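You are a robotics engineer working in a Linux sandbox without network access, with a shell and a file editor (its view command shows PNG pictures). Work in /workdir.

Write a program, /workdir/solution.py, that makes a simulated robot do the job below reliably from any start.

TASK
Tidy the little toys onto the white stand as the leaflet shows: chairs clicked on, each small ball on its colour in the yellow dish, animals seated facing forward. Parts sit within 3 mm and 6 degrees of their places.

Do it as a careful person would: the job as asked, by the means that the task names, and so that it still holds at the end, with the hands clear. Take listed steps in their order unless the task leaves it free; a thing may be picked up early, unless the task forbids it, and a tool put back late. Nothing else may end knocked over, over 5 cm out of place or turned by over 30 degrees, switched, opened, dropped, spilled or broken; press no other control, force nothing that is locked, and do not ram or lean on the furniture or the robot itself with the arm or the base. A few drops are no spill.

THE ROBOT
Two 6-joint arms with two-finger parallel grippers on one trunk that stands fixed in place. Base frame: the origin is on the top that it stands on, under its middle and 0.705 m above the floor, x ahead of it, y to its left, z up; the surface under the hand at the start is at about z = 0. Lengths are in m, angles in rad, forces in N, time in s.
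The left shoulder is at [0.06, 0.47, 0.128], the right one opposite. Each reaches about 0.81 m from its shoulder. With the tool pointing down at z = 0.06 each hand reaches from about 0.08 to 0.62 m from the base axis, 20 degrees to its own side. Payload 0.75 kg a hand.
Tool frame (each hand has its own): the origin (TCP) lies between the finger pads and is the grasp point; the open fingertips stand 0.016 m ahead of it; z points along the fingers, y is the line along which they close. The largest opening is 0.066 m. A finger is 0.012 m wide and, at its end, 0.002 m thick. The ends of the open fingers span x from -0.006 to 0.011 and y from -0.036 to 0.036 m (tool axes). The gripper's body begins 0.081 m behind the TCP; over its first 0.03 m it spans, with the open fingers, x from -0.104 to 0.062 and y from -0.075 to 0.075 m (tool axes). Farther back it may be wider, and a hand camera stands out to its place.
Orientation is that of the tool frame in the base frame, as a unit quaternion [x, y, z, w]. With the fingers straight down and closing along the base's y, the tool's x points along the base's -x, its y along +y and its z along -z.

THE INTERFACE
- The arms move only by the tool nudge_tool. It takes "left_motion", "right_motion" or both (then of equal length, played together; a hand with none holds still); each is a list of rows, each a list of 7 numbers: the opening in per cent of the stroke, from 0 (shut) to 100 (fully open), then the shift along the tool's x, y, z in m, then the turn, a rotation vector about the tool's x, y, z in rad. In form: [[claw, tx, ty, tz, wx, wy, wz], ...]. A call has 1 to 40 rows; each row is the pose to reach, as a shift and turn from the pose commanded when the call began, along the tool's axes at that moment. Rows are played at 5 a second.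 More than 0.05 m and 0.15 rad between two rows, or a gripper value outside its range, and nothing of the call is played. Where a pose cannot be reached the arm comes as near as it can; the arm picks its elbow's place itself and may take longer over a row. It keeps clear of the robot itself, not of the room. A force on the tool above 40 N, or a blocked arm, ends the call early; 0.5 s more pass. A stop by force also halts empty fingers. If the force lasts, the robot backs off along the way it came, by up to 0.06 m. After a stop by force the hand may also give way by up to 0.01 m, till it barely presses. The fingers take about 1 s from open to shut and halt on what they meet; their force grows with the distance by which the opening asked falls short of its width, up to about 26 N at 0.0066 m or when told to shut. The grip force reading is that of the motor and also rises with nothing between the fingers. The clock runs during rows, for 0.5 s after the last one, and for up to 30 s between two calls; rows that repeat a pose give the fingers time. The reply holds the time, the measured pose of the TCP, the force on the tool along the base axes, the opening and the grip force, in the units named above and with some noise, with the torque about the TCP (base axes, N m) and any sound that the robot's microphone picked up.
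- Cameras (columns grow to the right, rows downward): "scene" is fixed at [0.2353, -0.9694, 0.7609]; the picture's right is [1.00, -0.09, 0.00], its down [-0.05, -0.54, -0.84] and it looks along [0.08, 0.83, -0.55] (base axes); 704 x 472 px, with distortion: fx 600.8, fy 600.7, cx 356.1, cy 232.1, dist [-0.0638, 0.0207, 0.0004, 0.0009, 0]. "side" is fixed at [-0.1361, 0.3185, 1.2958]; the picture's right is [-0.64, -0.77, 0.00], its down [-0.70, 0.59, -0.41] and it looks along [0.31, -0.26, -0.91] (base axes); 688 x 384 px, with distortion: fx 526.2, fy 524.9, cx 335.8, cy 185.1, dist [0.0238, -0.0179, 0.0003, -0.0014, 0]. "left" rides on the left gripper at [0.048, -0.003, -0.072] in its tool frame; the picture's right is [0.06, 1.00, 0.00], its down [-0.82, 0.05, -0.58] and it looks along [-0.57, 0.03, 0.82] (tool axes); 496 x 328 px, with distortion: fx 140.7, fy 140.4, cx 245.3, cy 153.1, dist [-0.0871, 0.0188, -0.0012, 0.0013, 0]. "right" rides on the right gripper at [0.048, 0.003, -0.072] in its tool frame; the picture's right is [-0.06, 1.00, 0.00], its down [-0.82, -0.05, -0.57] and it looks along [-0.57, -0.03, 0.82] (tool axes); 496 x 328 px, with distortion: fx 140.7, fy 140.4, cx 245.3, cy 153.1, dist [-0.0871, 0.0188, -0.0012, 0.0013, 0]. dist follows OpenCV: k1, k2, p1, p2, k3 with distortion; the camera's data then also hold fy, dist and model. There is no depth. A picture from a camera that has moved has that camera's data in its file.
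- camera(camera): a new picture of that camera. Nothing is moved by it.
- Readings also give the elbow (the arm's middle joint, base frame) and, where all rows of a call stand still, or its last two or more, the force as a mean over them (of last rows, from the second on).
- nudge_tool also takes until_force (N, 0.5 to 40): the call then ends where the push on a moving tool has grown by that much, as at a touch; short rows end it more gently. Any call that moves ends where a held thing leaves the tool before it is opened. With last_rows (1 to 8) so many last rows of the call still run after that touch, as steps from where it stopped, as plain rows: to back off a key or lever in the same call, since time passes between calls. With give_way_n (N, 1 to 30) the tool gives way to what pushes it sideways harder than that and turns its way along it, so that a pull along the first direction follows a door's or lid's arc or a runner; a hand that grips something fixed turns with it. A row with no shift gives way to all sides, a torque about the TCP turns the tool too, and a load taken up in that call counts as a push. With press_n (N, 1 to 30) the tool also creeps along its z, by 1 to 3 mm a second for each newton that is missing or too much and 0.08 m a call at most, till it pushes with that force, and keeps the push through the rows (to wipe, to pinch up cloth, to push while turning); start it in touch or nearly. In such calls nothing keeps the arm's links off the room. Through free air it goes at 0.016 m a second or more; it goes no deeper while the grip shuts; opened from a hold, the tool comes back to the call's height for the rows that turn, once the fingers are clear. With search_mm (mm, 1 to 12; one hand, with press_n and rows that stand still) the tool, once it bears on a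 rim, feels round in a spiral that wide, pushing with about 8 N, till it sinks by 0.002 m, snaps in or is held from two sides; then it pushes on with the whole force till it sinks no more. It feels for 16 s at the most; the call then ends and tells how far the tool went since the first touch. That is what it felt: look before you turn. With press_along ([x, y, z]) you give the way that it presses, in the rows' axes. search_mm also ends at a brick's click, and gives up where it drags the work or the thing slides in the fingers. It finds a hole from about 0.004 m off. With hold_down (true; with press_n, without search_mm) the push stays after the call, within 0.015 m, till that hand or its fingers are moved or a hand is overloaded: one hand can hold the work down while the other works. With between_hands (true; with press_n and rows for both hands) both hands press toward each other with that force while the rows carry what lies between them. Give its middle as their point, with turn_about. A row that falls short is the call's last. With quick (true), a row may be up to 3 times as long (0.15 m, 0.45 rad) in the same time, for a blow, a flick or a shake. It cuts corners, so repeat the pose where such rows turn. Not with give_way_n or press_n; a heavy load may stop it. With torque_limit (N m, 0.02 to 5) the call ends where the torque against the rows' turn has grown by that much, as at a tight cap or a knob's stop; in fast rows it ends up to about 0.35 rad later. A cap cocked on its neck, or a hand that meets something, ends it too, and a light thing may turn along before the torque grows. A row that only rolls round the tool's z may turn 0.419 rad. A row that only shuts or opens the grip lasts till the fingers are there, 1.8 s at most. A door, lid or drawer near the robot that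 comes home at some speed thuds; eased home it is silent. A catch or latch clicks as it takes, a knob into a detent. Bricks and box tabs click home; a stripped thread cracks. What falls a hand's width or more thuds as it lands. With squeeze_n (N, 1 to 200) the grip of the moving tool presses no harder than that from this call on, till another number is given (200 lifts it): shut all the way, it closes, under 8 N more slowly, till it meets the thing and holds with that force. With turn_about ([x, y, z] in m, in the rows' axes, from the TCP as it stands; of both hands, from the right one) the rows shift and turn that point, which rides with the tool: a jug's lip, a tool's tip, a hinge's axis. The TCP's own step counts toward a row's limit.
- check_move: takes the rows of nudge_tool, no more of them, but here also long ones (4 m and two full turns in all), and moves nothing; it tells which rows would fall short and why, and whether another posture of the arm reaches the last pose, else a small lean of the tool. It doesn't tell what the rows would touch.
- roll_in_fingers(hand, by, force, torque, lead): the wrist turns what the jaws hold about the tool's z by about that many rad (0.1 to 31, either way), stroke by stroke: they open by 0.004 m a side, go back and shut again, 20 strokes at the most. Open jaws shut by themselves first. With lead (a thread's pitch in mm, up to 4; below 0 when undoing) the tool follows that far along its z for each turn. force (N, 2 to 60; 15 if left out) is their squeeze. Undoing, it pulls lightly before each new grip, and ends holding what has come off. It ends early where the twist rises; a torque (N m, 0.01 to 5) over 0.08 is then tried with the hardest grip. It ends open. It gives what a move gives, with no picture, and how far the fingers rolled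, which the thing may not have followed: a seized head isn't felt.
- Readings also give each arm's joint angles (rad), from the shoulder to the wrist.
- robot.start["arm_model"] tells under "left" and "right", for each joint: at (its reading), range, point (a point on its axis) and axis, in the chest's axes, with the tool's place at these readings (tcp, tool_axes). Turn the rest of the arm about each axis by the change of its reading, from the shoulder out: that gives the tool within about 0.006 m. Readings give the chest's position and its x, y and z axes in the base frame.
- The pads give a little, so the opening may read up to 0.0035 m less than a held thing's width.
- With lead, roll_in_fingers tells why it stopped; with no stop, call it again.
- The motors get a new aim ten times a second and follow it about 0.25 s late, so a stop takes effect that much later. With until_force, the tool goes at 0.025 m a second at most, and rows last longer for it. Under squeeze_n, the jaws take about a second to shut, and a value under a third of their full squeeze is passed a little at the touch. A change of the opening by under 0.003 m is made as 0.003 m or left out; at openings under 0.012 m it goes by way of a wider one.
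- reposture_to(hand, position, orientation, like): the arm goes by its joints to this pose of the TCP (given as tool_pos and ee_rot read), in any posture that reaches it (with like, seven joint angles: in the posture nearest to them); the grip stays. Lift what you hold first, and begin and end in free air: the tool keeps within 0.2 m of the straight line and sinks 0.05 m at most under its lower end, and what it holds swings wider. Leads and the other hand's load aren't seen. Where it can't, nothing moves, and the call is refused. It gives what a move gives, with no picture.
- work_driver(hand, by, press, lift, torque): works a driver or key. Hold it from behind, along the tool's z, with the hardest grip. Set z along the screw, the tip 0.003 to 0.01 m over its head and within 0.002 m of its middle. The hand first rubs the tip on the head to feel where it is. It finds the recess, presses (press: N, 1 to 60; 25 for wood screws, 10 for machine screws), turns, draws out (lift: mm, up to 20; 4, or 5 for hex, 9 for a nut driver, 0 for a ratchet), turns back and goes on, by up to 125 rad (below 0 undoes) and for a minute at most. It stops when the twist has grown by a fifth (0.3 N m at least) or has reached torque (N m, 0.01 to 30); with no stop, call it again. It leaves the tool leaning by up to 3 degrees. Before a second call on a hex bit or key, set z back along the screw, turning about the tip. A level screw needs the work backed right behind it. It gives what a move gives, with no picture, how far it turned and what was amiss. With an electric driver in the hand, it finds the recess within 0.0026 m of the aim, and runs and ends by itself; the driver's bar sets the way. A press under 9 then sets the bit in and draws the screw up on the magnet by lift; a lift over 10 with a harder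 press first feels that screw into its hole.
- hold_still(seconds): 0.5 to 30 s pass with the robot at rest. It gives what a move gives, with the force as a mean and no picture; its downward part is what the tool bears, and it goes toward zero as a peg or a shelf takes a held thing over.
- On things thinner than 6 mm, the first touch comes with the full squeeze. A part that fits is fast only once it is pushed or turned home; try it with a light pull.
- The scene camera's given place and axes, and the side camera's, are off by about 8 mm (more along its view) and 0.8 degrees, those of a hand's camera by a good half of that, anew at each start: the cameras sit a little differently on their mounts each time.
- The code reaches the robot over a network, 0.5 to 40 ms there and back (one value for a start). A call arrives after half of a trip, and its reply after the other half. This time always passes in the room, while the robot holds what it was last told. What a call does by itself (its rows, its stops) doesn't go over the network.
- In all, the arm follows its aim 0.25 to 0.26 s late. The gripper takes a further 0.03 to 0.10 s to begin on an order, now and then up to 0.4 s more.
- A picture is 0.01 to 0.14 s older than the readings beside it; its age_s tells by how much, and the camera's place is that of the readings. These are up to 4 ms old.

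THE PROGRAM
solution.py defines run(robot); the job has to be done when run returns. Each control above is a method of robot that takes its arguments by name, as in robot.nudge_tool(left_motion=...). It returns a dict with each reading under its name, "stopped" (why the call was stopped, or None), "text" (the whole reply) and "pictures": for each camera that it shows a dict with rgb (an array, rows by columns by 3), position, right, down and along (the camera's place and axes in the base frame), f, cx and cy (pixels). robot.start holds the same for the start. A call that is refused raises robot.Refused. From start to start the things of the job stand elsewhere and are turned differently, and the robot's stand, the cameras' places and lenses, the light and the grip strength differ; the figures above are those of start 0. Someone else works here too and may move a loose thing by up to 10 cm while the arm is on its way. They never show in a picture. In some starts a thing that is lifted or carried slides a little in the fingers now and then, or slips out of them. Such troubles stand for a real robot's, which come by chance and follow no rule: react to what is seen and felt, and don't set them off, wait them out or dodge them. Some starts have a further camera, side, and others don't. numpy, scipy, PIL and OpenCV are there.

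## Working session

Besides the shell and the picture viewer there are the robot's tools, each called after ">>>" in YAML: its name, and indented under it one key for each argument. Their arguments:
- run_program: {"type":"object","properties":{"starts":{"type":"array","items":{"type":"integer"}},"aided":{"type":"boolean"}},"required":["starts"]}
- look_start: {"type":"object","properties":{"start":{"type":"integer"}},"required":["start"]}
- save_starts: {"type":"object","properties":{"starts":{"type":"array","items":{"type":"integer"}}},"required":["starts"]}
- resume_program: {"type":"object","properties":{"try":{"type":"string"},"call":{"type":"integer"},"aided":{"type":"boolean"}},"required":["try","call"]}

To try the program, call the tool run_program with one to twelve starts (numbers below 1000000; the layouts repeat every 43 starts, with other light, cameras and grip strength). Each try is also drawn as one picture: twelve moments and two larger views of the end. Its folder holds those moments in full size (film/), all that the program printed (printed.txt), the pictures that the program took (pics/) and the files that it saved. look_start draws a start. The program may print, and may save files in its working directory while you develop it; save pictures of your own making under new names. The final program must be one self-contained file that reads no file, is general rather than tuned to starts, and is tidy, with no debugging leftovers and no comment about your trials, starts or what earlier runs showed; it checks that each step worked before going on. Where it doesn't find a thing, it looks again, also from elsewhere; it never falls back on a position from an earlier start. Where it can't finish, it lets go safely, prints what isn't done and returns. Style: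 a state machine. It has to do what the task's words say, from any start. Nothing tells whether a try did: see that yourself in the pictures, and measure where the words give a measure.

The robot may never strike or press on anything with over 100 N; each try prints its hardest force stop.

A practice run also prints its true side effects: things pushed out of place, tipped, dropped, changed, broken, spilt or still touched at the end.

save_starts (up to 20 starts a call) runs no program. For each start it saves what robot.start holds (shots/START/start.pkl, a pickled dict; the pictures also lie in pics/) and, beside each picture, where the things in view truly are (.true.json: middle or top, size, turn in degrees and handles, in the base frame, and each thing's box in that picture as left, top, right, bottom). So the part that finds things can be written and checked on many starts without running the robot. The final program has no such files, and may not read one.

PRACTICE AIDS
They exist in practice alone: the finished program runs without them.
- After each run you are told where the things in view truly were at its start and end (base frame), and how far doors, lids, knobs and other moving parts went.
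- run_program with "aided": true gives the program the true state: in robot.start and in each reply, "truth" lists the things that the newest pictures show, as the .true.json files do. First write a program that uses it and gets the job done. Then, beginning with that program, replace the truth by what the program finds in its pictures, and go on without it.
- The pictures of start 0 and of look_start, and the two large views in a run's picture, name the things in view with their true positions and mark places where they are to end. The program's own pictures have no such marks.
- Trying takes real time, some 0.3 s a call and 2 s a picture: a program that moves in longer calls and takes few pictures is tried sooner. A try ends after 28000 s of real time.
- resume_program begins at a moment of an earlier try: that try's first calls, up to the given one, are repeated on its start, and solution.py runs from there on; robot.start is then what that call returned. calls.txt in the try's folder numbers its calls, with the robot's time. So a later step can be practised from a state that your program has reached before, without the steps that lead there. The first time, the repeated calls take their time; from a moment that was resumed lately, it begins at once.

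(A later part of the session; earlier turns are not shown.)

```bash
cd /workdir && wc -l src/*.py dev/*.py && sed -n 88,210p runs/014_start0/notes.txt | cut -c1-220
```

```text
    93 src/a_geometry.py
   128 src/b_shape.py
   126 src/c_models.py
   210 src/d_vision.py
    98 src/d_zsearch.py
   164 src/e_arm.py
    87 src/f_hand.py
    77 src/g_terrain.py
    96 src/h_parts.py
   362 src/j_job.py
    60 dev/ba.py
    44 dev/base.py
    71 dev/base2.py
    57 dev/calib.py
     5 dev/cls.py
    18 dev/data.py
    27 dev/e1.py
    56 dev/e2.py
    39 dev/e3.py
    52 dev/e4.py
    17 dev/e5.py
    36 dev/e6.py
    34 dev/e7.py
    29 dev/kin.py
     3 dev/lib.py
    75 dev/models.py
    40 dev/off.py
    20 dev/plot.py
    24 dev/rec.py
    65 dev/wrap.py
  2213 total
   fit rabbit sc 0.79 sup 0.86 n 94 [ 0.5 -0.2  0.3 -0.4 -0.5  0.2] 
   fit rabbit sc 0.83 sup 0.90 n 134 [ 0.9  0.9 -1.   0.3  0.1 -0.9] 
GRASP rabbit right call 182 t 389
   fit rabbit sc 0.57 sup 0.86 n 121 [-0.2  0.5  0.9  0.5  0.  -0.3] 
   gap 34.7
CARRY rabbit right call 185 t 394
LOWER rabbit right call 187 t 405
   fit rabbit sc 0.68 sup 0.87 n 93 [-2.2  1.3 -0.9  2.   1.  -5.7] TRUE [ 1.2 -2.4 56.6] yaw -5 tilt 2
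   fit rabbit sc 0.63 sup 0.82 n 103 [ 0.   0.  -0.4  0.  -0.1  0.8] TRUE [ 1.2 -2.4  4.6] yaw 1 tilt 0
   push from [ 0.4  0.1  6.3  0.1 -0.1 -0.1] to [ 1.   0.8  4.8  0.6 -0.4  0.1] f [1.9 2.  0.9]
RELEASE rabbit right call 195 t 416
   fit rabbit sc 0.69 sup 0.90 n 56 [-2.  -0.   0.4  0.3 -0.1 -0.5] TRUE [ 0.2 -2.2 -0.4] yaw 0 tilt 0
PLAN bear right call 199 t 422
   grip lean 30 stopover None
APPROACH bear right call 199 t 422
   fit bear sc 0.74 sup 0.87 n 154 [ 0.9  0.5  2.7  0.1 -0.1 -0.3] 
   fit bear sc 0.70 sup 0.84 n 167 [-0.5 -0.3 -0.   0.1 -0.   0.1] 
   fit bear sc 0.70 sup 0.80 n 191 [-0.1 -0.   0.3  0.3 -0.2 -0.2] 
GRASP bear right call 206 t 437
   fit bear sc 0.71 sup 0.82 n 180 [ 0.5 -0.9 -1.1 -0.4 -0.1 -0.1] 
   gap 31.8
CARRY bear right call 209 t 442
LOWER bear right call 210 t 447
   fit bear sc 0.70 sup 0.79 n 182 [ 0.   0.1 -0.1 -0.  -0.1  0.8] TRUE [-2.5  2.4 53.6] yaw 0 tilt 1
   stand True [-1.3 -0.4 -0.8 -0.   0.  -0.1]
   fit bear sc 0.70 sup 0.83 n 194 [-0.  -0.2  0.2  0.  -0.1 -0.5] TRUE [-1.3 -1.9  4.6] yaw 0 tilt 1
   push from [-0.  -0.4  7.5 -0.5 -0.1  0.4] to [ 1.1  1.3  3.8  0.5 -0.2  0.1] f [-2.5 -1.9 -2.3]
RELEASE bear right call 220 t 461
   fit bear sc 0.76 sup 0.85 n 157 [ 2.1  2.3  0.2 -0.6 -0.   0.1] TRUE [-1.5  2.2 -0.4] yaw 1 tilt 0
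PLAN bear right call 224 t 466
   grip lean 0 stopover None
APPROACH bear left call 225 t 474
   fit bear sc 0.75 sup 0.83 n 120 [ 0.4  1.3  1.4  0.2 -0.   0.8] 
   fit bear sc 0.75 sup 0.82 n 134 [-0.  -0.4  0.2  0.2  0.1 -0.3] 
   fit bear sc 0.76 sup 0.82 n 154 [ 0.1 -0.2  0.5 -0.  -0.1 -0.2] 
GRASP bear left call 234 t 488
   fit bear sc 0.75 sup 0.83 n 145 [-0.  -0.9 -0.8  0.1 -0.  -0.2] 
   gap 32.2
CARRY bear left call 237 t 493
LOWER bear left call 238 t 494
   fit bear sc 0.77 sup 0.84 n 147 [ 0.   0.   0.1  0.  -0.1  0.1] TRUE [-3.2 -1.5 60.6] yaw 1 tilt 0
   stand True [ 0.1  0.4  1.3 -0.   0.1  0.2]
   fit bear sc 0.76 sup 0.84 n 154 [ 0.1  0.   0.1  0.1 -0.1 -0.1] TRUE [-1.3 -1.9  4.6] yaw 1 tilt 0
   push from [-0.3  0.2  7.4  0.1  0.  -0.2] to [-0.6  0.2  4.9 -0.1  0.   0.1] f [-2.3  0.8  1.9]
RELEASE bear left call 245 t 504
   fit bear sc 0.71 sup 0.82 n 99 [-1.1  2.2  0.3  0.  -0.4  0.7] TRUE [-2.1 -0.7 -0.4] yaw 1 tilt 0
PLAN bear left call 249 t 510
   grip lean 0 stopover None
APPROACH bear left call 249 t 510
   fit bear sc 0.71 sup 0.82 n 113 [-0.3  0.1  1.  -0.  -0.1  0.5] 
   fit bear sc 0.72 sup 0.81 n 130 [-0.3  0.2  0.3  0.2  0.2  0.2] 
   fit bear sc 0.75 sup 0.86 n 183 [ 0.4 -0.6 -0.6 -0.1  0.2 -0.4] 
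GRASP bear left call 256 t 521
   fit bear sc 0.76 sup 0.84 n 174 [ 0.5 -1.5 -0.2 -1.6 -0.3 -0.1] 
   gap 35.3
CARRY bear left call 259 t 525
LOWER bear left call 260 t 527
   fit bear sc 0.76 sup 0.82 n 171 [-0.  -0.   0.2  0.  -0.1 -0.1] TRUE [-1.1 -0.9 62.6] yaw 0 tilt 0
   fit bear sc 0.75 sup 0.80 n 167 [-0.   0.1  0.   0.1  0.1  0.1] TRUE [ 0.1 -0.1  3.6] yaw 1 tilt 0
   push from [-0.  -0.5  6.1 -0.3 -0.  -0. ] to [-0.1 -0.4  5.2 -0.4 -0.3 -0. ] f [ 3.9 -5.4  6. ]
RELEASE bear left call 266 t 535
   fit bear sc 0.73 sup 0.82 n 115 [ 0.1 -0.   0.6  0.3 -0.1  1.2] TRUE [ 0.1 -0.1 -0.4] yaw 1 tilt 0
REVIEW bear left call 270 t 541
   fit blue chair sc 0.74 sup 0.88 n 153 [ 0.5  0.1 -0.1  0.5 -0.9  0.7] TRUE [ 0.4  0.1 -0.4] yaw -1 tilt 0
   fit red chair sc 0.52 sup 0.89 n 182 [ 0.2  0.6  0.3  0.2 -0.6  0.4] TRUE [ 0.8  0.1 -0.4] yaw -1 tilt 0
FIND red chair left call 277 t 561
   fit red chair sc 0.39 sup 0.48 n 17 [709.8 443.5   3.3] 
   fit red chair sc 0.27 sup 0.41 n 50 [ 333.6 -443.5    0.9] 
   fit red chair sc 0.19 sup 0.41 n 47 [ 479.8 -298.8   -7.8] 
FIND red chair right call 297 t 602
   fit red chair sc 0.39 sup 0.48 n 14 [703.1 446.9   2.2] 
   fit red chair sc 0.26 sup 0.40 n 48 [ 333.6 -443.8    0.9] 
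   fit red chair sc 0.17 sup 0.42 n 40 [ 470.3 -285.7    1. ] 
FIND red chair right call 317 t 643
   fit red chair sc 0.40 sup 0.46 n 20 [705.7 442.6   3.9] 
   fit red chair sc 0.25 sup 0.38 n 45 [ 333.9 -443.8    1.2] 
   fit red chair sc 0.17 sup 0.41 n 43 [ 470.  -289.3    1.1] 
REVIEW red chair right call 337 t 683
   fit blue chair sc 0.73 sup 0.95 n 159 [ 1.3 -0.3 -1.  -0.6 -0.5 -1.9] TRUE [ 0.4  0.1 -0.4] yaw -1 tilt 0
   fit rabbit sc 0.47 sup 0.84 n 299 [-1.7 -0.  -0.3 -0.1  0.6  0.1] TRUE [ 0.2 -2.2 -0.4] yaw 0 tilt 0
FIND rabbit left call 345 t 711
   fit rabbit sc 0.20 sup 0.28 n 27 [ 134.8 -441.5   -0.7] 
   fit rabbit sc 0.20 sup 0.32 n 35 [ 580.3 -203.4    3.2] 
   fit rabbit sc 0.19 sup 0.24 n 23 [ 216.3 -460.5    5.6] 
   fit rabbit sc 0.18 sup 0.38 n 44 [567.9 -32.8   4.4] 
FIND rabbit right call 365 t 755
   fit rabbit sc 0.16 sup 0.19 n 18 [ 134.1 -457.5    0.8] 
   fit rabbit sc 0.20 sup 0.28 n 35 [ 580.3 -203.2    2.7] 
   fit rabbit sc 0.18 sup 0.23 n 16 [ 216.2 -464.9    3.2] 
   fit rabbit sc 0.15 sup 0.32 n 56 [571.1 165.3   0.5] 
FIND rabbit right call 385 t 795
   fit rabbit sc 0.15 sup 0.19 n 18 [ 135.5 -459.7    1.9] 
   fit rabbit sc 0.18 sup 0.26 n 33 [ 583.7 -216.4   -1.8] 
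   fit rabbit sc 0.17 sup 0.21 n 23 [ 215.6 -459.2    6.7] 
   fit rabbit sc 0.17 sup 0.37 n 51 [567.4 164.6   0.1] 
REVIEW rabbit right call 405 t 836
   fit blue chair sc 0.35 sup 0.70 n 147 [  1.2   0.2  -1.9   0.9  -2.6 150.7] TRUE [ 0.4  0.1 -0.4] yaw -1 tilt 0
FIND blue chair left call 413 t 863
   fit blue chair sc 0.49 sup 0.53 n 74 [ 279.1 -369.4    1.5] 
   fit blue chair sc 0.35 sup 0.44 n 35 [531.  502.3   4.8] 
   fit blue chair sc 0.34 sup 0.45 n 58 [ 313.4 -496.8    2.5] 
   fit blue chair sc 0.39 sup 0.49 n 12 [600.6 478.1   3.1] 
FIND blue chair right call 433 t 907
   fit blue chair sc 0.53 sup 0.56 n 91 [ 278.7 -368.5    2.2] 
   fit blue chair sc 0.32 sup 0.41 n 34 [533.8 506.3   0.2] 
   fit blue chair sc 0.35 sup 0.42 n 13 [601.7 477.6   4.1] 
   fit blue chair sc 0.28 sup 0.31 n 46 [ 293.3 -505.7    3.4] 
PLAN blue chair right call 453 t 947
   grip lean 6 stopover None
APPROACH blue chair right call 453 t 947
   fit blue chair sc 0.81 sup 0.83 n 80 [ 2.3 -4.6 -2.6 -0.   0.  55.4] 
PLAN blue chair right call 456 t 956
   grip lean 6 stopover None
APPROACH blue chair right call 456 t 956
   fit blue chair sc 0.77 sup 0.73 n 73 [-1.2 -1.   1.   0.1  0.2 63.6] 
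PLAN blue chair right call 459 t 962
   grip lean 6 stopover None
APPROACH blue chair right call 459 t 962
   fit blue chair sc 0.77 sup 0.74 n 76 [ 1.8 -1.1 -0.  -0.1  0.  76.3] 
REVIEW blue chair right call 462 t 970
   fit bear sc 0.68 sup 0.79 n 296 [ 1.3  0.1 -0.6 -0.2  0.3  0.7] TRUE [ 0.1 -0.1 -0.4] yaw 1 tilt 0
FINISH blue chair left call 470 t 999
END real 1051 s, cpu 102 s, clock 1013
```

```bash
cd /workdir && cat src/j_job.py
```

```text
# ---------------------------------------------------------------- the job

JOINT_WEIGHTS = np.array([3, 3, 3, 1.5, 1.5, 0.5])
ROUGHLY, RESTING, IN_HAND, FIXED = spread(20, 15, 6, 10), spread(10, 3, 0.5, 15), spread(4, 4, 5, 8), spread(1, 1, 0.2, 0.6)
LANES = {"left": [0.1, 0.33], "right": [-0.15]}
SURE = 0.52   # the score from which on a fit is believed
TRIES = 8     # for each part


def is_near(frame, reference, shift, angle):
    step = offset(frame, reference)
    return norm(step[:3]) < shift * MM and norm(step[3:]) < angle * DEG


class Job:
    """A state machine: each state is a method that returns the next one."""

    def __init__(self, robot):
        self.robot = robot
        self.hands = [Hand(robot, side) for side in ("left", "right")]
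        self.stand, self.parts = Stand(), leaflet_parts()
        self.ground, self.smooth = unexplored_ground(), None
        self.hand = self.part = None  # the hand at work and the part in question
        self.grip = None              # the tool's pose in that part's frame
        self.stopover = None          # where the part is to be set down, if not on its seat

    def run(self):
        state = self.survey
        while state:
            try:
                state = state()
            except Stopped:
                state = self.recover

    # -------- what is where

    def things(self, *without):
        return [(thing.shape, thing.frame) for thing in (self.stand, *self.parts)
                if thing.frame is not None and thing not in without]

    def terrain(self, *without):
        return Terrain(self.ground, self.things(*without, *[hand.load for hand in self.hands]))

    def place_stand(self, frame):
        for part in self.parts:
            if part.seated:
                part.frame = frame @ inverse(self.stand.frame) @ part.frame
        self.stand.frame = frame

    def target(self, height=0.0):
        """The tool's pose that puts its load at the height over where it is to go."""
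        goal = self.stand.frame @ self.part.seat if self.stopover is None else self.stopover
        return shifted(goal @ inverse(self.hand.held), UP * height)

    # -------- moving and looking

    def travel(self, goal):
        self.hand.follow(self.hand.paced(route(self.hand, goal, self.terrain(), self.hand.balls())))

    def lift(self, height):
        hand = self.hand
        hand.go(hand.tool_at(hand.joints_for(shifted(hand.tool, UP * height), 0.3)), 0.012)

    def park(self, hand):
        self.hand, rest = hand, pose(hand.chain.shoulder * (1, 0.9, 0) + (0.17, 0, 0.25), DOWN)
        if not is_near(hand.tool, rest, 60, 180):
            self.travel(rest)

    def use(self, hand):
        for other in self.hands:
            if other is not hand:
                self.park(other)
        self.hand = hand

    def look_at(self, point, ranges, leans, earlier=None):
        """A view of the point: one unlike the earlier ones, or without those one with the hand square."""
        hand = self.hand
        frames = hand.viewpoints(point, ranges, leans)
        joints = hand.joints_for(frames)
        if earlier is None:
            cost = norm(turn_of(frames[:, :3, :3] @ DOWN), axis=1)
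        else:
            unlike = [norm((joints - view.joints) * JOINT_WEIGHTS, axis=1) for view in earlier]
            cost = 0.3 * norm((joints - hand.joints) * JOINT_WEIGHTS, axis=1) - np.min(unlike or [0], 0)
        free = (hand.chain.room(joints) > 0.08) & (self.terrain().clearance(frames, hand.balls()) > 22 * MM)
        if free.any():
            self.travel(frames[free][cost[free].argmin()])
        return hand.look()

    def look_around(self, point, count, ranges=(0.26, 0.3)):
        """Several views of the point, by the nearest free hand."""
        free = [hand for hand in self.hands if hand.load is None]
        self.use(min(free, key=lambda hand: norm(hand.chain.shoulder - point)))
        views = []
        for _ in range(count):
            views.append(self.look_at(point, ranges, (0, 18, 35), views))
        return views

    def sweep(self, hand, lanes):
        """Views of the table along lanes that run away from the robot."""
        self.use(hand)
        return [self.look_at(np.array([x, y, 0.02]), [0.29], (0, 10, 20, 30))
                for number, y in enumerate(lanes) for x in (0.44, 0.29, 0.14)[::(-1) ** number]]

    def sight(self, calibration, view):
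        """Calibrates with the stand, if the view shows it."""
        reaches, fit = (12, 8, 5, 3, 2), None
        if calibration.sightings[view.hand]:
            fit = Fit([view], self.stand.shape, calibration.stand, ROUGHLY, (), reaches)
        if fit is None or fit.support < 0.8:
            fit = search(self.stand, [view], [], ROUGHLY, 3, reaches)
        if fit and fit.support > 0.8 and fit.count > 120:
            calibration.add(view, fit)
            calibration.solve()

    def sees_load(self, view):
        """Measures the part between the fingers anew, if it is there."""
        hand, part = self.hand, self.part
        fit = best_fit(part, [view], self.things(part), view.tool @ hand.held, IN_HAND, (10, 6, 4, 2.5, 2))
        if fit.score < SURE or abs(hand.gap - part.gap) > 9 * MM:
            return False
        hand.held, part.frame = inverse(view.tool) @ fit.frame, fit.frame
        return True

    def sees_stand(self, views):
        """Measures the stand anew, if it is still where it was."""
        fit = Fit(views, self.stand.shape, self.stand.frame, FIXED, self.things(self.stand), (5, 4, 2.5, 2))
        if fit.support < 0.6:
            return False
        self.place_stand(fit.frame)
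        return True

    def sits_right(self, part, views):
        """Whether the views show the part on its seat; its pose is kept if they show it at all."""
        seat = self.stand.frame @ part.seat
        fit = best_fit(part, views, self.things(part), seat, spread(5, 3, 3, 10))
        part.frame = fit.frame if fit.score > SURE else None
        return fit.score > SURE and is_near(fit.frame, seat, 2.4, 5)

    # -------- states

    def survey(self):
        """Calibrates both arms on the stand, and finds the parts and whatever else stands about."""
        calibration = Calibration(self.hands)
        views = [hand.view_of(self.robot.start) for hand in self.hands]
        for view in views:
            self.sight(calibration, view)
        for hand in self.hands:
            self.use(hand)
            around = []
            for _ in range(5):
                around.append(self.look_at(apply(calibration.stand, STAND_TOP * MM * UP), (0.26, 0.3), (0, 18, 35), around))
                self.sight(calibration, around[-1])
            views += around + self.sweep(hand, LANES[hand.side])
        views = [view.hand.placed(view) for view in views]
        self.stand.frame = calibration.stand
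        for part in sorted(self.parts, key=lambda part: -part.width):
            fit = search(part, views, self.things(), RESTING)
            if fit and fit.score > SURE:
                part.frame = fit.frame
        self.ground, self.smooth = explored_ground(views, self.things())
        return self.choose

    def choose(self):
        """Turns to the first part of the leaflet that isn't seated."""
        for part in self.parts:
            if not part.seated and part.tries < TRIES and (part.base is None or part.base.seated):
                self.part, part.tries = part, part.tries + 1
                return self.find if part.frame is None else self.plan
        return self.review

    def find(self):
        """Looks for the part where it was last, then all over the table."""
        part, last = self.part, self.part.frame
        part.frame = fit = None
        if last is not None:
            fit = search(part, self.look_around(last[:3, 3] * (1, 1, 0), 3), self.things(), RESTING)
        if fit is None or fit.score < SURE:
            views = [view for hand in self.hands for view in self.sweep(hand, LANES[hand.side])]
            fit = search(part, views, self.things(), RESTING)
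        if fit and fit.score > SURE:
            part.frame = fit.frame
            self.ground[norm(FINE.xy - fit.frame[:2, 3], axis=-1) < part.shape.radius + 15 * MM] = 5 * MM
        else:
            part.tries += 2
        return self.choose

    def find_stand(self):
        """Looks for the stand with the free hand, while the other one keeps its load."""
        carrier = self.hand
        self.lift(40 * MM)
        views = self.look_around(self.stand.frame[:3, 3], 3)
        seated = [part for part in self.parts if part.seated]
        fit = search(self.stand, views, self.things(self.stand, *seated), RESTING)
        if fit:
            self.place_stand(fit.frame)
            self.sees_stand(views)
        self.part.tries += 1
        self.use(carrier)
        return self.carry

    def costs(self, terrain, frames):
        """The awkwardness of each grip, for each hand, on the part at these poses."""
        part = self.part
        cost = np.array([awkwardness(hand, frames[..., None, :, :] @ part.grips, terrain, part.opening, part.rise)
                         for hand in self.hands])
        return cost

    def stopovers(self, terrain):
        """Upright poses on smooth, free table, as near to both arms as may be."""
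        part = self.part
        room = cv2.distanceTransform((self.smooth & (terrain.heights < 6 * MM)).astype(np.uint8), cv2.DIST_L2, 5) * FINE.pitch
        far = np.max([norm(FINE.xy - hand.chain.shoulder[:2], axis=-1) for hand in self.hands], 0)
        cost = far - terrain.layers[5].clip(0, 0.09) + 9 * np.maximum(part.width + 8 * MM - room, 0)
        spots = []
        for _ in range(3):
            spots.append(FINE.xy[np.unravel_index(cost.argmin(), FINE.shape)])
            cost[norm(FINE.xy - spots[-1], axis=-1) < 50 * MM] += 1
        return np.array([pose((*spot, part.resting - 3 * MM), yaw=yaw) for spot in spots for yaw in part.yaws[::2]])

    def plan(self):
        """Chooses the hand and the grip, and a stopover on the table if one grip won't do."""
        part, terrain = self.part, self.terrain(self.part)
        loose = (lambda cost: cost.min(-1, keepdims=True)) if isinstance(part, Ball) else (lambda cost: cost)
        taking, putting = self.costs(terrain, part.frame), loose(self.costs(terrain, self.stand.frame @ part.seat))
        cost, self.stopover = taking + putting, None
        if cost.min() > 2.0:
            stopovers = self.stopovers(terrain)
            between = loose(self.costs(terrain, stopovers))
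            onward = (between + putting[:, None]).min((0, 2))
            both = taking[:, None] + between + onward[:, None]
            if both.min() < cost.min():
                choice = both.min((0, 2)).argmin()
                cost, self.stopover = both[:, choice], stopovers[choice]
        if not np.isfinite(cost.min()):
            return self.find
        hand, grip = np.unravel_index(cost.argmin(), cost.shape)
        self.grip = part.grips[grip]
        self.use(self.hands[hand])
        return self.approach

    def approach(self):
        """Lowers the open hand around the part, which it watches on the way."""
        hand, part = self.hand, self.part
        hand.opening, planned = part.opening, part.frame
        self.travel(shifted(planned @ self.grip, UP * part.rise))
        for share in (0.6, 0.0, None):
            fit = best_fit(part, [hand.look()], self.things(part), part.frame, RESTING)
            if fit.score < SURE or not is_near(fit.frame, planned, 8, 12):
                self.lift(part.rise)
                part.frame = fit.frame if fit.score > SURE else part.frame
                return self.choose if fit.score > SURE else self.find
            part.frame = fit.frame
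            if share is not None:
                hand.go(shifted(part.frame @ self.grip, UP * share * part.rise), 0.008)
        hand.settle(part.frame @ self.grip, 1.5 * MM, 1 * MM, 3)
        return self.grasp

    def grasp(self):
        """Closes the fingers and lifts."""
        hand, part = self.hand, self.part
        hand.load, hand.held = part, inverse(hand.tool) @ part.frame
        hand.held[1, 3] -= apply(hand.held, part.pinch)[1]
        hand.grip(0)
        if abs(hand.gap - part.gap) > 9 * MM:
            return self.let_go
        self.lift(part.rise)
        return self.carry if self.sees_load(hand.look()) else self.let_go

    def carry(self):
        """Brings the part over where it is to go."""
        hand, part = self.hand, self.part
        if part.tries > TRIES + 2:
            return self.let_go
        if isinstance(part, Ball):
            goal = self.target() @ hand.held
            grip = part.grips[self.costs(self.terrain(), goal)[self.hands.index(hand)].argmin()]
            hand.held = pose(hand.held[:3, 3], grip[:3, :3].T)
        self.travel(self.target(part.rise))
        return self.lower

    def lower(self):
        """Lines the part up just over its place, watching both, and pushes it down."""
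        hand, part = self.hand, self.part
        for height in (part.engage + 4 * MM, part.engage + 2 * MM):
            view = hand.look()
            if not self.sees_load(view):
                return self.let_go
            if self.stopover is None and not self.sees_stand([view]):
                return self.find_stand
            hand.go(self.target(height), 0.008)
            hand.settle(self.target(height), 0.6 * MM)
        hand.heard = ""
        left = hand.push(self.target(-4 * MM))
        if left > 6 * MM:
            part.tries += 1
            self.lift(15 * MM)
            return self.carry
        return self.click if isinstance(part, Chair) and self.stopover is None else self.release

    def click(self):
        """Presses the chair ever harder till it is heard to snap on."""
        hand = self.hand
        for depth in np.arange(9, 50, 5) * MM:
            if "snap" in hand.heard or hand.force[2] > 30:
                break
            hand.push(self.target(-depth))
        return self.release

    def release(self):
        """Opens the fingers, rises and checks how the part sits."""
        hand, part = self.hand, self.part
        hand.grip(0, 2)
        part.frame, hand.load = hand.tool @ hand.held, None
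        hand.grip(part.opening)
        self.lift(part.rise)
        if self.stopover is None:
            views = [hand.look()]
            self.sees_stand(views)
            part.seated = self.sits_right(part, views)
        return self.choose

    def let_go(self):
        """Gives up a hold that has failed."""
        hand, part = self.hand, self.part
        part.frame, hand.load = hand.tool @ hand.held, None
        hand.grip(part.opening)
        self.lift(40 * MM)
        return self.find

    def recover(self):
        """Goes on after a move was stopped."""
        self.hand.restart()
        if self.part is None:
            return self.survey
        self.part.tries += 1
        if self.hand.load is None:
            self.lift(40 * MM)
            return self.choose
        return self.carry if self.sees_load(self.hand.look()) else self.let_go

    def review(self):
        """Looks the finished work over."""
        views = self.look_around(apply(self.stand.frame, 50 * MM * UP), 3, (0.22, 0.26))
        self.sees_stand(views)
        for part in self.parts:
            if part.seated and not self.sits_right(part, views):
                part.seated = False
                return self.choose
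        return self.finish

    def finish(self):
        for hand in self.hands:
            self.park(hand)
        missing = [part.name for part in self.parts if not part.seated]
        print("Not in place: " + ", ".join(missing) if missing else "All toys are in place.")


def run(robot):
    Job(robot).run()
```

```bash
cd /workdir && cat src/a_geometry.py src/b_shape.py src/c_models.py
```

```text
import cv2
import numpy as np
from scipy.optimize import least_squares
from scipy.spatial import ConvexHull
from scipy.spatial.transform import Rotation

MM = 1e-3
DEG = np.pi / 180
AHEAD, ASIDE, UP = np.eye(3)
norm = np.linalg.norm


# ---------------------------------------------------------------- geometry
# Poses are 4 x 4 matrices, and steps are a shift and a rotation vector. Both may come in stacks.

def turn(vector):
    """Rotation matrix of a rotation vector."""
    vector = np.array(vector, float)
    return Rotation.from_rotvec(vector.reshape(-1, 3)).as_matrix().reshape(vector.shape + (3,))


def turn_of(matrix):
    """Rotation vector of a rotation matrix or pose."""
    return Rotation.from_matrix(matrix[..., :3, :3].reshape(-1, 3, 3)).as_rotvec().reshape(matrix.shape[:-2] + (3,))


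def about(axis, angles):
    """Rotation matrices about the x (0), y (1) or z (2) axis."""
    angles = np.asarray(angles, float)
    result = np.zeros(angles.shape + (3, 3))
    first, second = (axis + 1) % 3, (axis + 2) % 3
    result[..., axis, axis] = 1
    result[..., first, first] = result[..., second, second] = np.cos(angles)
    result[..., second, first], result[..., first, second] = np.sin(angles), -np.sin(angles)
    return result


def pose(position=(0, 0, 0), rotation=None, yaw=0.0):
    rotation = about(2, yaw) if rotation is None else rotation
    result = np.zeros(np.broadcast_shapes(np.shape(position)[:-1], rotation.shape[:-2]) + (4, 4))
    result[..., :3, :3], result[..., :3, 3], result[..., 3, 3] = rotation, position, 1
    return result


def inverse(frame):
    back = np.swapaxes(frame[..., :3, :3], -1, -2)
    return pose(-(back @ frame[..., :3, 3:])[..., 0], back)


def apply(frame, points):
    shift = frame[..., :3, 3] if np.ndim(points) == 1 else frame[..., None, :3, 3]
    return np.asarray(points) @ np.swapaxes(frame[..., :3, :3], -1, -2) + shift


def moved(frame, step):
    """The frame shifted by step[:3] and turned about its own origin by step[3:]."""
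    return pose(frame[..., :3, 3] + step[..., :3], turn(step[..., 3:]) @ frame[..., :3, :3])


def shifted(frame, shift):
    return pose(frame[..., :3, 3] + shift, frame[..., :3, :3])


def offset(frame, reference):
    """The step that moves the reference onto the frame."""
    twist = turn_of(frame[..., :3, :3] @ np.swapaxes(reference[..., :3, :3], -1, -2))
    return np.concatenate([(frame - reference)[..., :3, 3], twist], -1)


def yaw_of(frame):
    return np.arctan2(frame[1, 0] - frame[0, 1], frame[0, 0] + frame[1, 1])


def tilt_of(frame):
    return np.arccos(np.clip(frame[..., 2, 2], -1, 1))


def wrap(angle):
    return (angle + np.pi) % (2 * np.pi) - np.pi


def unit(vectors):
    return vectors / (norm(vectors, axis=-1, keepdims=True) + 1e-12)


def deviations(shift, height, tilt, yaw):
    """A step's standard deviations, from mm and degrees."""
    return np.array([shift * MM, shift * MM, height * MM, tilt * DEG, tilt * DEG, yaw * DEG])


def spread(shift, height, tilt, yaw):
    """Information matrix of a pose from its standard deviations (mm and degrees)."""
    return np.diag(deviations(shift, height, tilt, yaw) ** -2.0)


# ---------------------------------------------------------------- solid models

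# Each colour is a stroke in the chromaticity plane: both ends and the width.
COLOURS = {
    "white": (0.0, -0.005, 0.015, 0.03, 0.02),
    "wood": (0.04, 0.115, 0.07, 0.17, 0.022),
    "brown": (0.135, 0.19, 0.25, 0.34, 0.026),
    "yellow": (0.07, 0.27, 0.12, 0.47, 0.032),
    "red": (0.38, 0.21, 0.68, 0.39, 0.04),
    "pink": (0.2, 0.045, 0.37, 0.12, 0.032),
    "blue": (-0.09, -0.18, -0.26, -0.48, 0.045),
    "green": (-0.25, 0.12, -0.55, 0.26, 0.055),
}
COLOUR = {name: index for index, name in enumerate([*COLOURS, "black", "any"])}
BLACK, ANY = COLOUR["black"], COLOUR["any"]
FACES = 64


def arc(radius, z, at=(0, 0), half=180.0, count=120):
    """Points on a level circle, up to `half` degrees to both sides of the y axis."""
    angle = np.linspace(-half, half, count) * DEG
    return np.c_[at[0] + radius * np.sin(angle), at[1] + radius * np.cos(angle), np.full(count, z)]


class Shape:
    """A union of coloured convex solids, with the edges that a picture can show. Built in mm."""

    def __init__(self):
        self.solids, self.colours, self.corners = [], [], []
        self.curves, self.rims, self.ovals, self.drums = [], [], [], []

    def _add(self, colour, corners, centre=None, matrix=None, planes=()):
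        planes = np.array(planes, float).reshape(-1, 4) * [1, 1, 1, MM]
        self.solids.append((centre, matrix, planes))
        self.colours.append(COLOUR[colour])
        self.corners.append(np.array(corners) * MM)

    def oval(self, colour, centre, radii, rotation=(0, 0, 0), weight=1.0):
        axes = Rotation.from_euler("xyz", rotation, degrees=True).as_matrix() * radii
        sphere = np.vstack([arc(np.cos(lat), np.sin(lat), count=9)[:-1] for lat in np.linspace(-1.3, 1.3, 5)])
        centre, matrix = np.array(centre) * MM, np.linalg.inv(axes * MM)
        self._add(colour, sphere @ axes.T + centre / MM, centre, matrix)
        if weight:
            self.ovals.append((centre, matrix, axes * MM, weight))

    def drum(self, colour, radius, low, high, at=(0, 0), planes=(), sides=True, half=180.0):
        """An upright cylinder, cut by further planes (normal and distance)."""
        corners = np.vstack([arc(radius, z, at, half, 17) for z in (low, high)])
        self._add(colour, corners, np.array([*at, 0.0]) * MM, np.diag([1, 1, 0]) / (radius * MM),
                  [(0, 0, 1, high), (0, 0, -1, -low), *planes])
        if sides:
            self.drums.append(np.array([*at, radius, low, high]) * MM)

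    def hull(self, colour, corners):
        planes = ConvexHull(corners).equations * [1, 1, 1, -1]
        self._add(colour, corners, planes=planes[np.unique(planes.round(3), axis=0, return_index=True)[1]])

    def edge(self, points, weight=1.0):
        points = np.array(points, float) * MM
        self.curves.append((points, unit(np.gradient(points, axis=0)), np.full(len(points), weight), points))

    def rim(self, points, outward, upward, at=(0, 0)):
        """A round edge, bevelled by the given radius; its signs tell which way its two faces look."""
        self.edge(points)
        self.rims.append((self.curves.pop(), outward * MM * unit((points - (*at, 0)) * [1, 1, 0]), upward * MM * UP))

    def line(self, start, end, count=20, weight=1.0):
        self.edge(np.linspace(start, end, count), weight)

    def done(self):
        self.points = np.vstack(self.corners)
        self.middle = (self.points.min(0) + self.points.max(0)) / 2
        self.radius = norm(self.points - self.middle, axis=1).max() + 2 * MM
        self.colours = np.array(self.colours)
        return self

    def cast(self, eye, rays):
        """Distance to, and number of, the first face that each ray meets."""
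        depth, face = np.full(len(rays), np.inf), np.full(len(rays), -1)
        to_middle = self.middle - eye
        close = np.flatnonzero(to_middle @ to_middle - np.maximum(rays @ to_middle, 0) ** 2 < self.radius ** 2)
        rays, nearest, found = rays[close], depth[close], face[close]
        for index, (centre, matrix, planes) in enumerate(self.solids if len(close) else ()):
            enter, leave, side = np.zeros(len(rays)), np.full(len(rays), np.inf), 0
            if matrix is not None:
                origin, along = matrix @ (eye - centre), rays @ matrix.T
                a, b = np.einsum("ij,ij->i", along, along) + 1e-12, along @ origin
                square = b * b - a * (origin @ origin - 1)
                root = np.sqrt(np.maximum(square, 0))
                enter, leave = (-b - root) / a, np.where(square > 0, (-b + root) / a, -np.inf)
            if len(planes):
                slope = planes[:, :3] @ rays.T + 1e-12
                cross = (planes[:, 3] - planes[:, :3] @ eye)[:, None] / slope
                fronts = np.where(slope < 0, cross, -np.inf)
                front = fronts.max(0)
                side = np.where(front > enter, fronts.argmax(0) + 1, 0)
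                enter, leave = np.maximum(enter, front), np.minimum(leave, np.where(slope > 0, cross, np.inf).min(0))
            hit = (enter < leave) & (enter > 0) & (enter < nearest)
            nearest, found = np.where(hit, enter, nearest), np.where(hit, index * FACES + side, found)
        depth[close], face[close] = nearest, found
        return depth, face

    def contour(self, eye):
        """All edges and outlines as seen from the eye: points, tangents, weights, and points without bevels."""
        curves = list(self.curves)
        for (points, tangents, weights, _), outward, upward in self.rims:
            across = unit(np.cross(tangents, points - eye))
            first, second = (across * outward).sum(1), across @ upward
            inset = (first * second > 0) * (first + second - np.sign(first) * np.hypot(first, second))
            curves.append((points - inset[:, None] * across, tangents, np.where(first * second > 0, 1, 0.3), points))
        angle = np.linspace(0, 2 * np.pi, 90, endpoint=False)[:, None]
        for centre, matrix, axes, weight in self.ovals:
            sight = matrix @ (eye - centre)
            far = max(norm(sight), 1.001)
            across = unit(np.cross(sight, (0.31, 0.53, 0.79)))
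            other = np.cross(sight / far, across)
            ring = np.sqrt(1 - far ** -2) * (np.cos(angle) * across + np.sin(angle) * other) + sight / far ** 2
            ring, tangent = ring @ axes.T + centre, np.cos(angle) * other - np.sin(angle) * across
            curves.append((ring, unit(tangent @ axes.T), np.full(len(ring), weight), ring))
        for x, y, radius, low, high in self.drums:
            bearing = np.arctan2(eye[1] - y, eye[0] - x)
            wide = np.arccos(min(1.0, radius / (np.hypot(eye[0] - x, eye[1] - y) + 1e-9)))
            for angle in (bearing - wide, bearing + wide):
                side = np.linspace(low, high, 16)[:, None] * UP + (x + radius * np.cos(angle), y + radius * np.sin(angle), 0)
                curves.append((side, np.tile(UP, (16, 1)), np.ones(16), side))
        return [np.concatenate(column) for column in zip(*curves)]


# ---------------------------------------------------------------- the toys and the hand
# Each toy's origin lies in the middle of its underside, and its y axis points to its back.

STAND_TOP, SEAT_TOP, CUP_RING, BALL_RADIUS, BALL_SEAT = 27.4, 22.0, 37.0, 22.5, 28.0
CHAIR_PEGS = {"red": (-42.0, 66.0), "blue": (42.0, 66.0)}
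DISH_PEG = (0.0, -38.0)
CUPS = {colour: (CUP_RING * np.sin(angle * DEG), CUP_RING * np.cos(angle * DEG))
        for colour, angle in (("blue", 120), ("pink", -120), ("green", 0))}
SQUARE = np.array([(-1, -1), (1, -1), (1, 1), (-1, 1)])


def block(corners, low, high):
    return [(*corner, z) for corner in corners for z in (low, high)]


def stand_shape():
    shape, corners = Shape(), SQUARE * (80, 105)
    shape.hull("white", block(corners, 0, 25.9))
    for a, b in zip(corners, np.roll(corners, 1, 0)):
        for z, weight in ((25.9, 1.0), (0.3, 0.3)):
            shape.line((*(a + 0.03 * (b - a)), z), (*(b + 0.03 * (a - b)), z), 110, weight)
    for colour, at, radius in (*[(colour, at, 21.7) for colour, at in CHAIR_PEGS.items()], ("yellow", DISH_PEG, 29.7)):
        shape.drum(colour, radius, STAND_TOP - 1, STAND_TOP, at, sides=False)
        shape.edge(arc(radius, STAND_TOP, at))
    for at in CHAIR_PEGS.values():
        corners = 6 * SQUARE + at
        shape.hull("wood", block(corners, STAND_TOP, 38.1))
        for a, b in zip(corners, np.roll(corners, 1, 0)):
            shape.line((*a, STAND_TOP + 1), (*a, 37), 8, 0.5)
            for z, weight in ((38.1, 0.5), (STAND_TOP, 0.3)):
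                shape.line((*(a + 0.15 * (b - a)), z), (*(b + 0.15 * (a - b)), z), 10, weight)
    shape.drum("wood", 10, STAND_TOP, 42.7, DISH_PEG, [(0, -1, 0, 6 - DISH_PEG[1])])
    shape.edge(arc(10, 42.7, DISH_PEG, 125, 40), 0.5)
    shape.line((-7, DISH_PEG[1] - 6, 42.7), (7, DISH_PEG[1] - 6, 42.7), 10, 0.5)
    return shape.done()


def chair_shape(colour):
    shape, outer, inner, top, half = Shape(), 27.8, 23.8, 45.9, 68.8
    shape.drum(colour, outer, 0, SEAT_TOP)
    cuts = np.linspace(-half, half, 11) * DEG
    for a, b in zip(cuts, cuts[1:]):
        planes = [(-np.sin((a + b) / 2), -np.cos((a + b) / 2), 0, 0.07 - inner),
                  (-np.cos(a - 0.002), np.sin(a - 0.002), 0, 0), (np.cos(b + 0.002), -np.sin(b + 0.002), 0, 0)]
        shape.drum(colour, outer, SEAT_TOP, top, planes=planes, sides=a == cuts[0], half=half)
    shape.rim(arc(outer, 0, count=170), 1.5, -1.5)
    shape.rim(arc(outer, SEAT_TOP, half=178 - half) * [1, -1, 1], 1.6, 1.6)
    shape.rim(arc(outer, top, half=half - 2, count=80), 0.55, 0.55)
    shape.rim(arc(inner, top, half=half - 2, count=70), -0.55, 0.55)
    for end in arc(1, 0, half=half, count=2):
        for radius in (inner, outer):
            shape.line(end * radius + UP * (SEAT_TOP + 1), end * radius + UP * (top - 2))
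        shape.line(end * (inner + 1) + UP * top, end * (outer - 1) + UP * top, 3)
    return shape.done()


def dish_shape():
    shape, floor, cup, hub = Shape(), 4.4, 8.8, 16.0
    shape.drum("yellow", 56, 0, floor, sides=False)
    scallops = 65.6 + 2.26 * abs(np.sin(np.linspace(0, 16 * np.pi, 321)))
    rim = arc(1, 0, count=321) * scallops[:, None] + UP * 23.2
    shape.edge(rim)
    for first in range(0, 320, 20):
        ends = unit(rim[[first, first + 20]] * [1, 1, 0])
        shape.hull("yellow", np.vstack([rim[first:first + 21:5], 56 * ends, 53 * ends + UP * floor]))
    for colour, at in CUPS.items():
        shape.drum(colour, 15.85, floor, cup, at, sides=False)
        for z in (floor, cup):
            shape.edge(arc(15.85, z, at, count=100))
    shape.drum("yellow", 13.2, floor, hub)
    shape.edge(arc(13.2, hub, count=70), 0.6)
    shape.drum("any", 10, hub - 1, hub + 0.05, planes=[(0, -1, 0, 6)], sides=False)
    shape.edge(arc(10, hub, half=122, count=50), 0.6)
    shape.line((-7, -6, hub), (7, -6, hub), 12, 0.6)
    return shape.done()


def ball_shape(colour):
    """A ball's origin is its centre."""
    shape = Shape()
    shape.oval(colour, (0, 0, 0), [BALL_RADIUS] * 3)
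    return shape.done()


def animal_shape(fur, features):
    """Ovals by colour, centre, radii and turn; those off the middle come in pairs."""
    shape = Shape()
    for colour, centre, radii, (pitch, roll, yaw) in [
            (fur, (0, 5, 18.1), (19.1, 16.5, 23.3), (0, 0, 0)),
            (fur, (0, 3.2, 53.3), (18.4, 16.3, 16), (0, 0, 0)),
            (fur, (16.3, -2.7, 26.1), (5.6, 7.6, 11.1), (-16.6, 3.8, 6.2)),
            (fur, (11.5, -10.5, 7), (7.6, 11.5, 6.9), (1.7, 1.5, 13.8)),
            ("black", (8.1, -12.3, 57.9), (1.6, 1.8, 1.6), (0, 0, 0)), *features]:
        for side in (1, -1) if centre[0] else (1,):
            shape.oval(colour, np.multiply(centre, (side, 1, 1)), radii, (pitch, side * roll, side * yaw))
    return shape.done()


BEAR = [("brown", (13.9, 3.5, 67.8), (6.1, 3.7, 6), (0, 0, 0)),
        ("any", (0, -12, 49.2), (7.9, 4.8, 5.6), (0, 0, 0)),
        ("black", (0, -16.6, 51.4), (2.1, 1.8, 1.3), (0, 0, 0)),
        ("any", (0, -8, 20.6), (10.5, 3.6, 14.8), (0, 0, 0))]
RABBIT = [("white", (8.6, 4.4, 79.7), (5.3, 3.5, 15.5), (0, 8.1, 0)),
          ("white", (0, -12.9, 50.1), (7.6, 3.6, 3.1), (0, 0, 0)),
          ("pink", (0, -16.9, 51.3), (2.2, 1.8, 1.4), (0, 0, 0)),
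          ("pink", (8.4, 2.1, 77.9), (3.3, 1.5, 11.1), (3.7, 7.4, 0))]


def finger_shape(gap):
    """Both fingers in the tool's frame."""
    shape = Shape()
    for side in (-1, 1):
        def place(points):
            return (np.array(points, float) + (0, gap / MM / 2, 0)) * (1, side, 1)

        tip = place([(8.6, 0, 16.5), (8.6, 1.5, 16.5), (-1.4, 0, 16.5), (-1.4, 1.5, 16.5)])
        root = place([(24, 4, -44), (19.6, 26.25, -39), (-27.6, 7.4, -56), (-27.6, 24, -56), (15, 9, -60), (15, 24, -60)])
        shape.hull("black", np.vstack([tip, root]))
        knuckle = [(22, 4, -40), (28, 5, -47), (28, 8, -55), (21, 9, -60), (20, 10, -80), (-24, 10, -80), (-24, 10, -58)]
        shape.hull("black", place(knuckle + [(x, 25, z) for x, _, z in knuckle]))
        for a, b in zip(tip[:3], root):
            shape.line(a + 0.03 * (b - a), a + 0.85 * (b - a), 70)
        shape.line(tip[0] + 0.15 * (tip[2] - tip[0]), tip[0] + 0.85 * (tip[2] - tip[0]), 8, 3)
    return shape.done()
```

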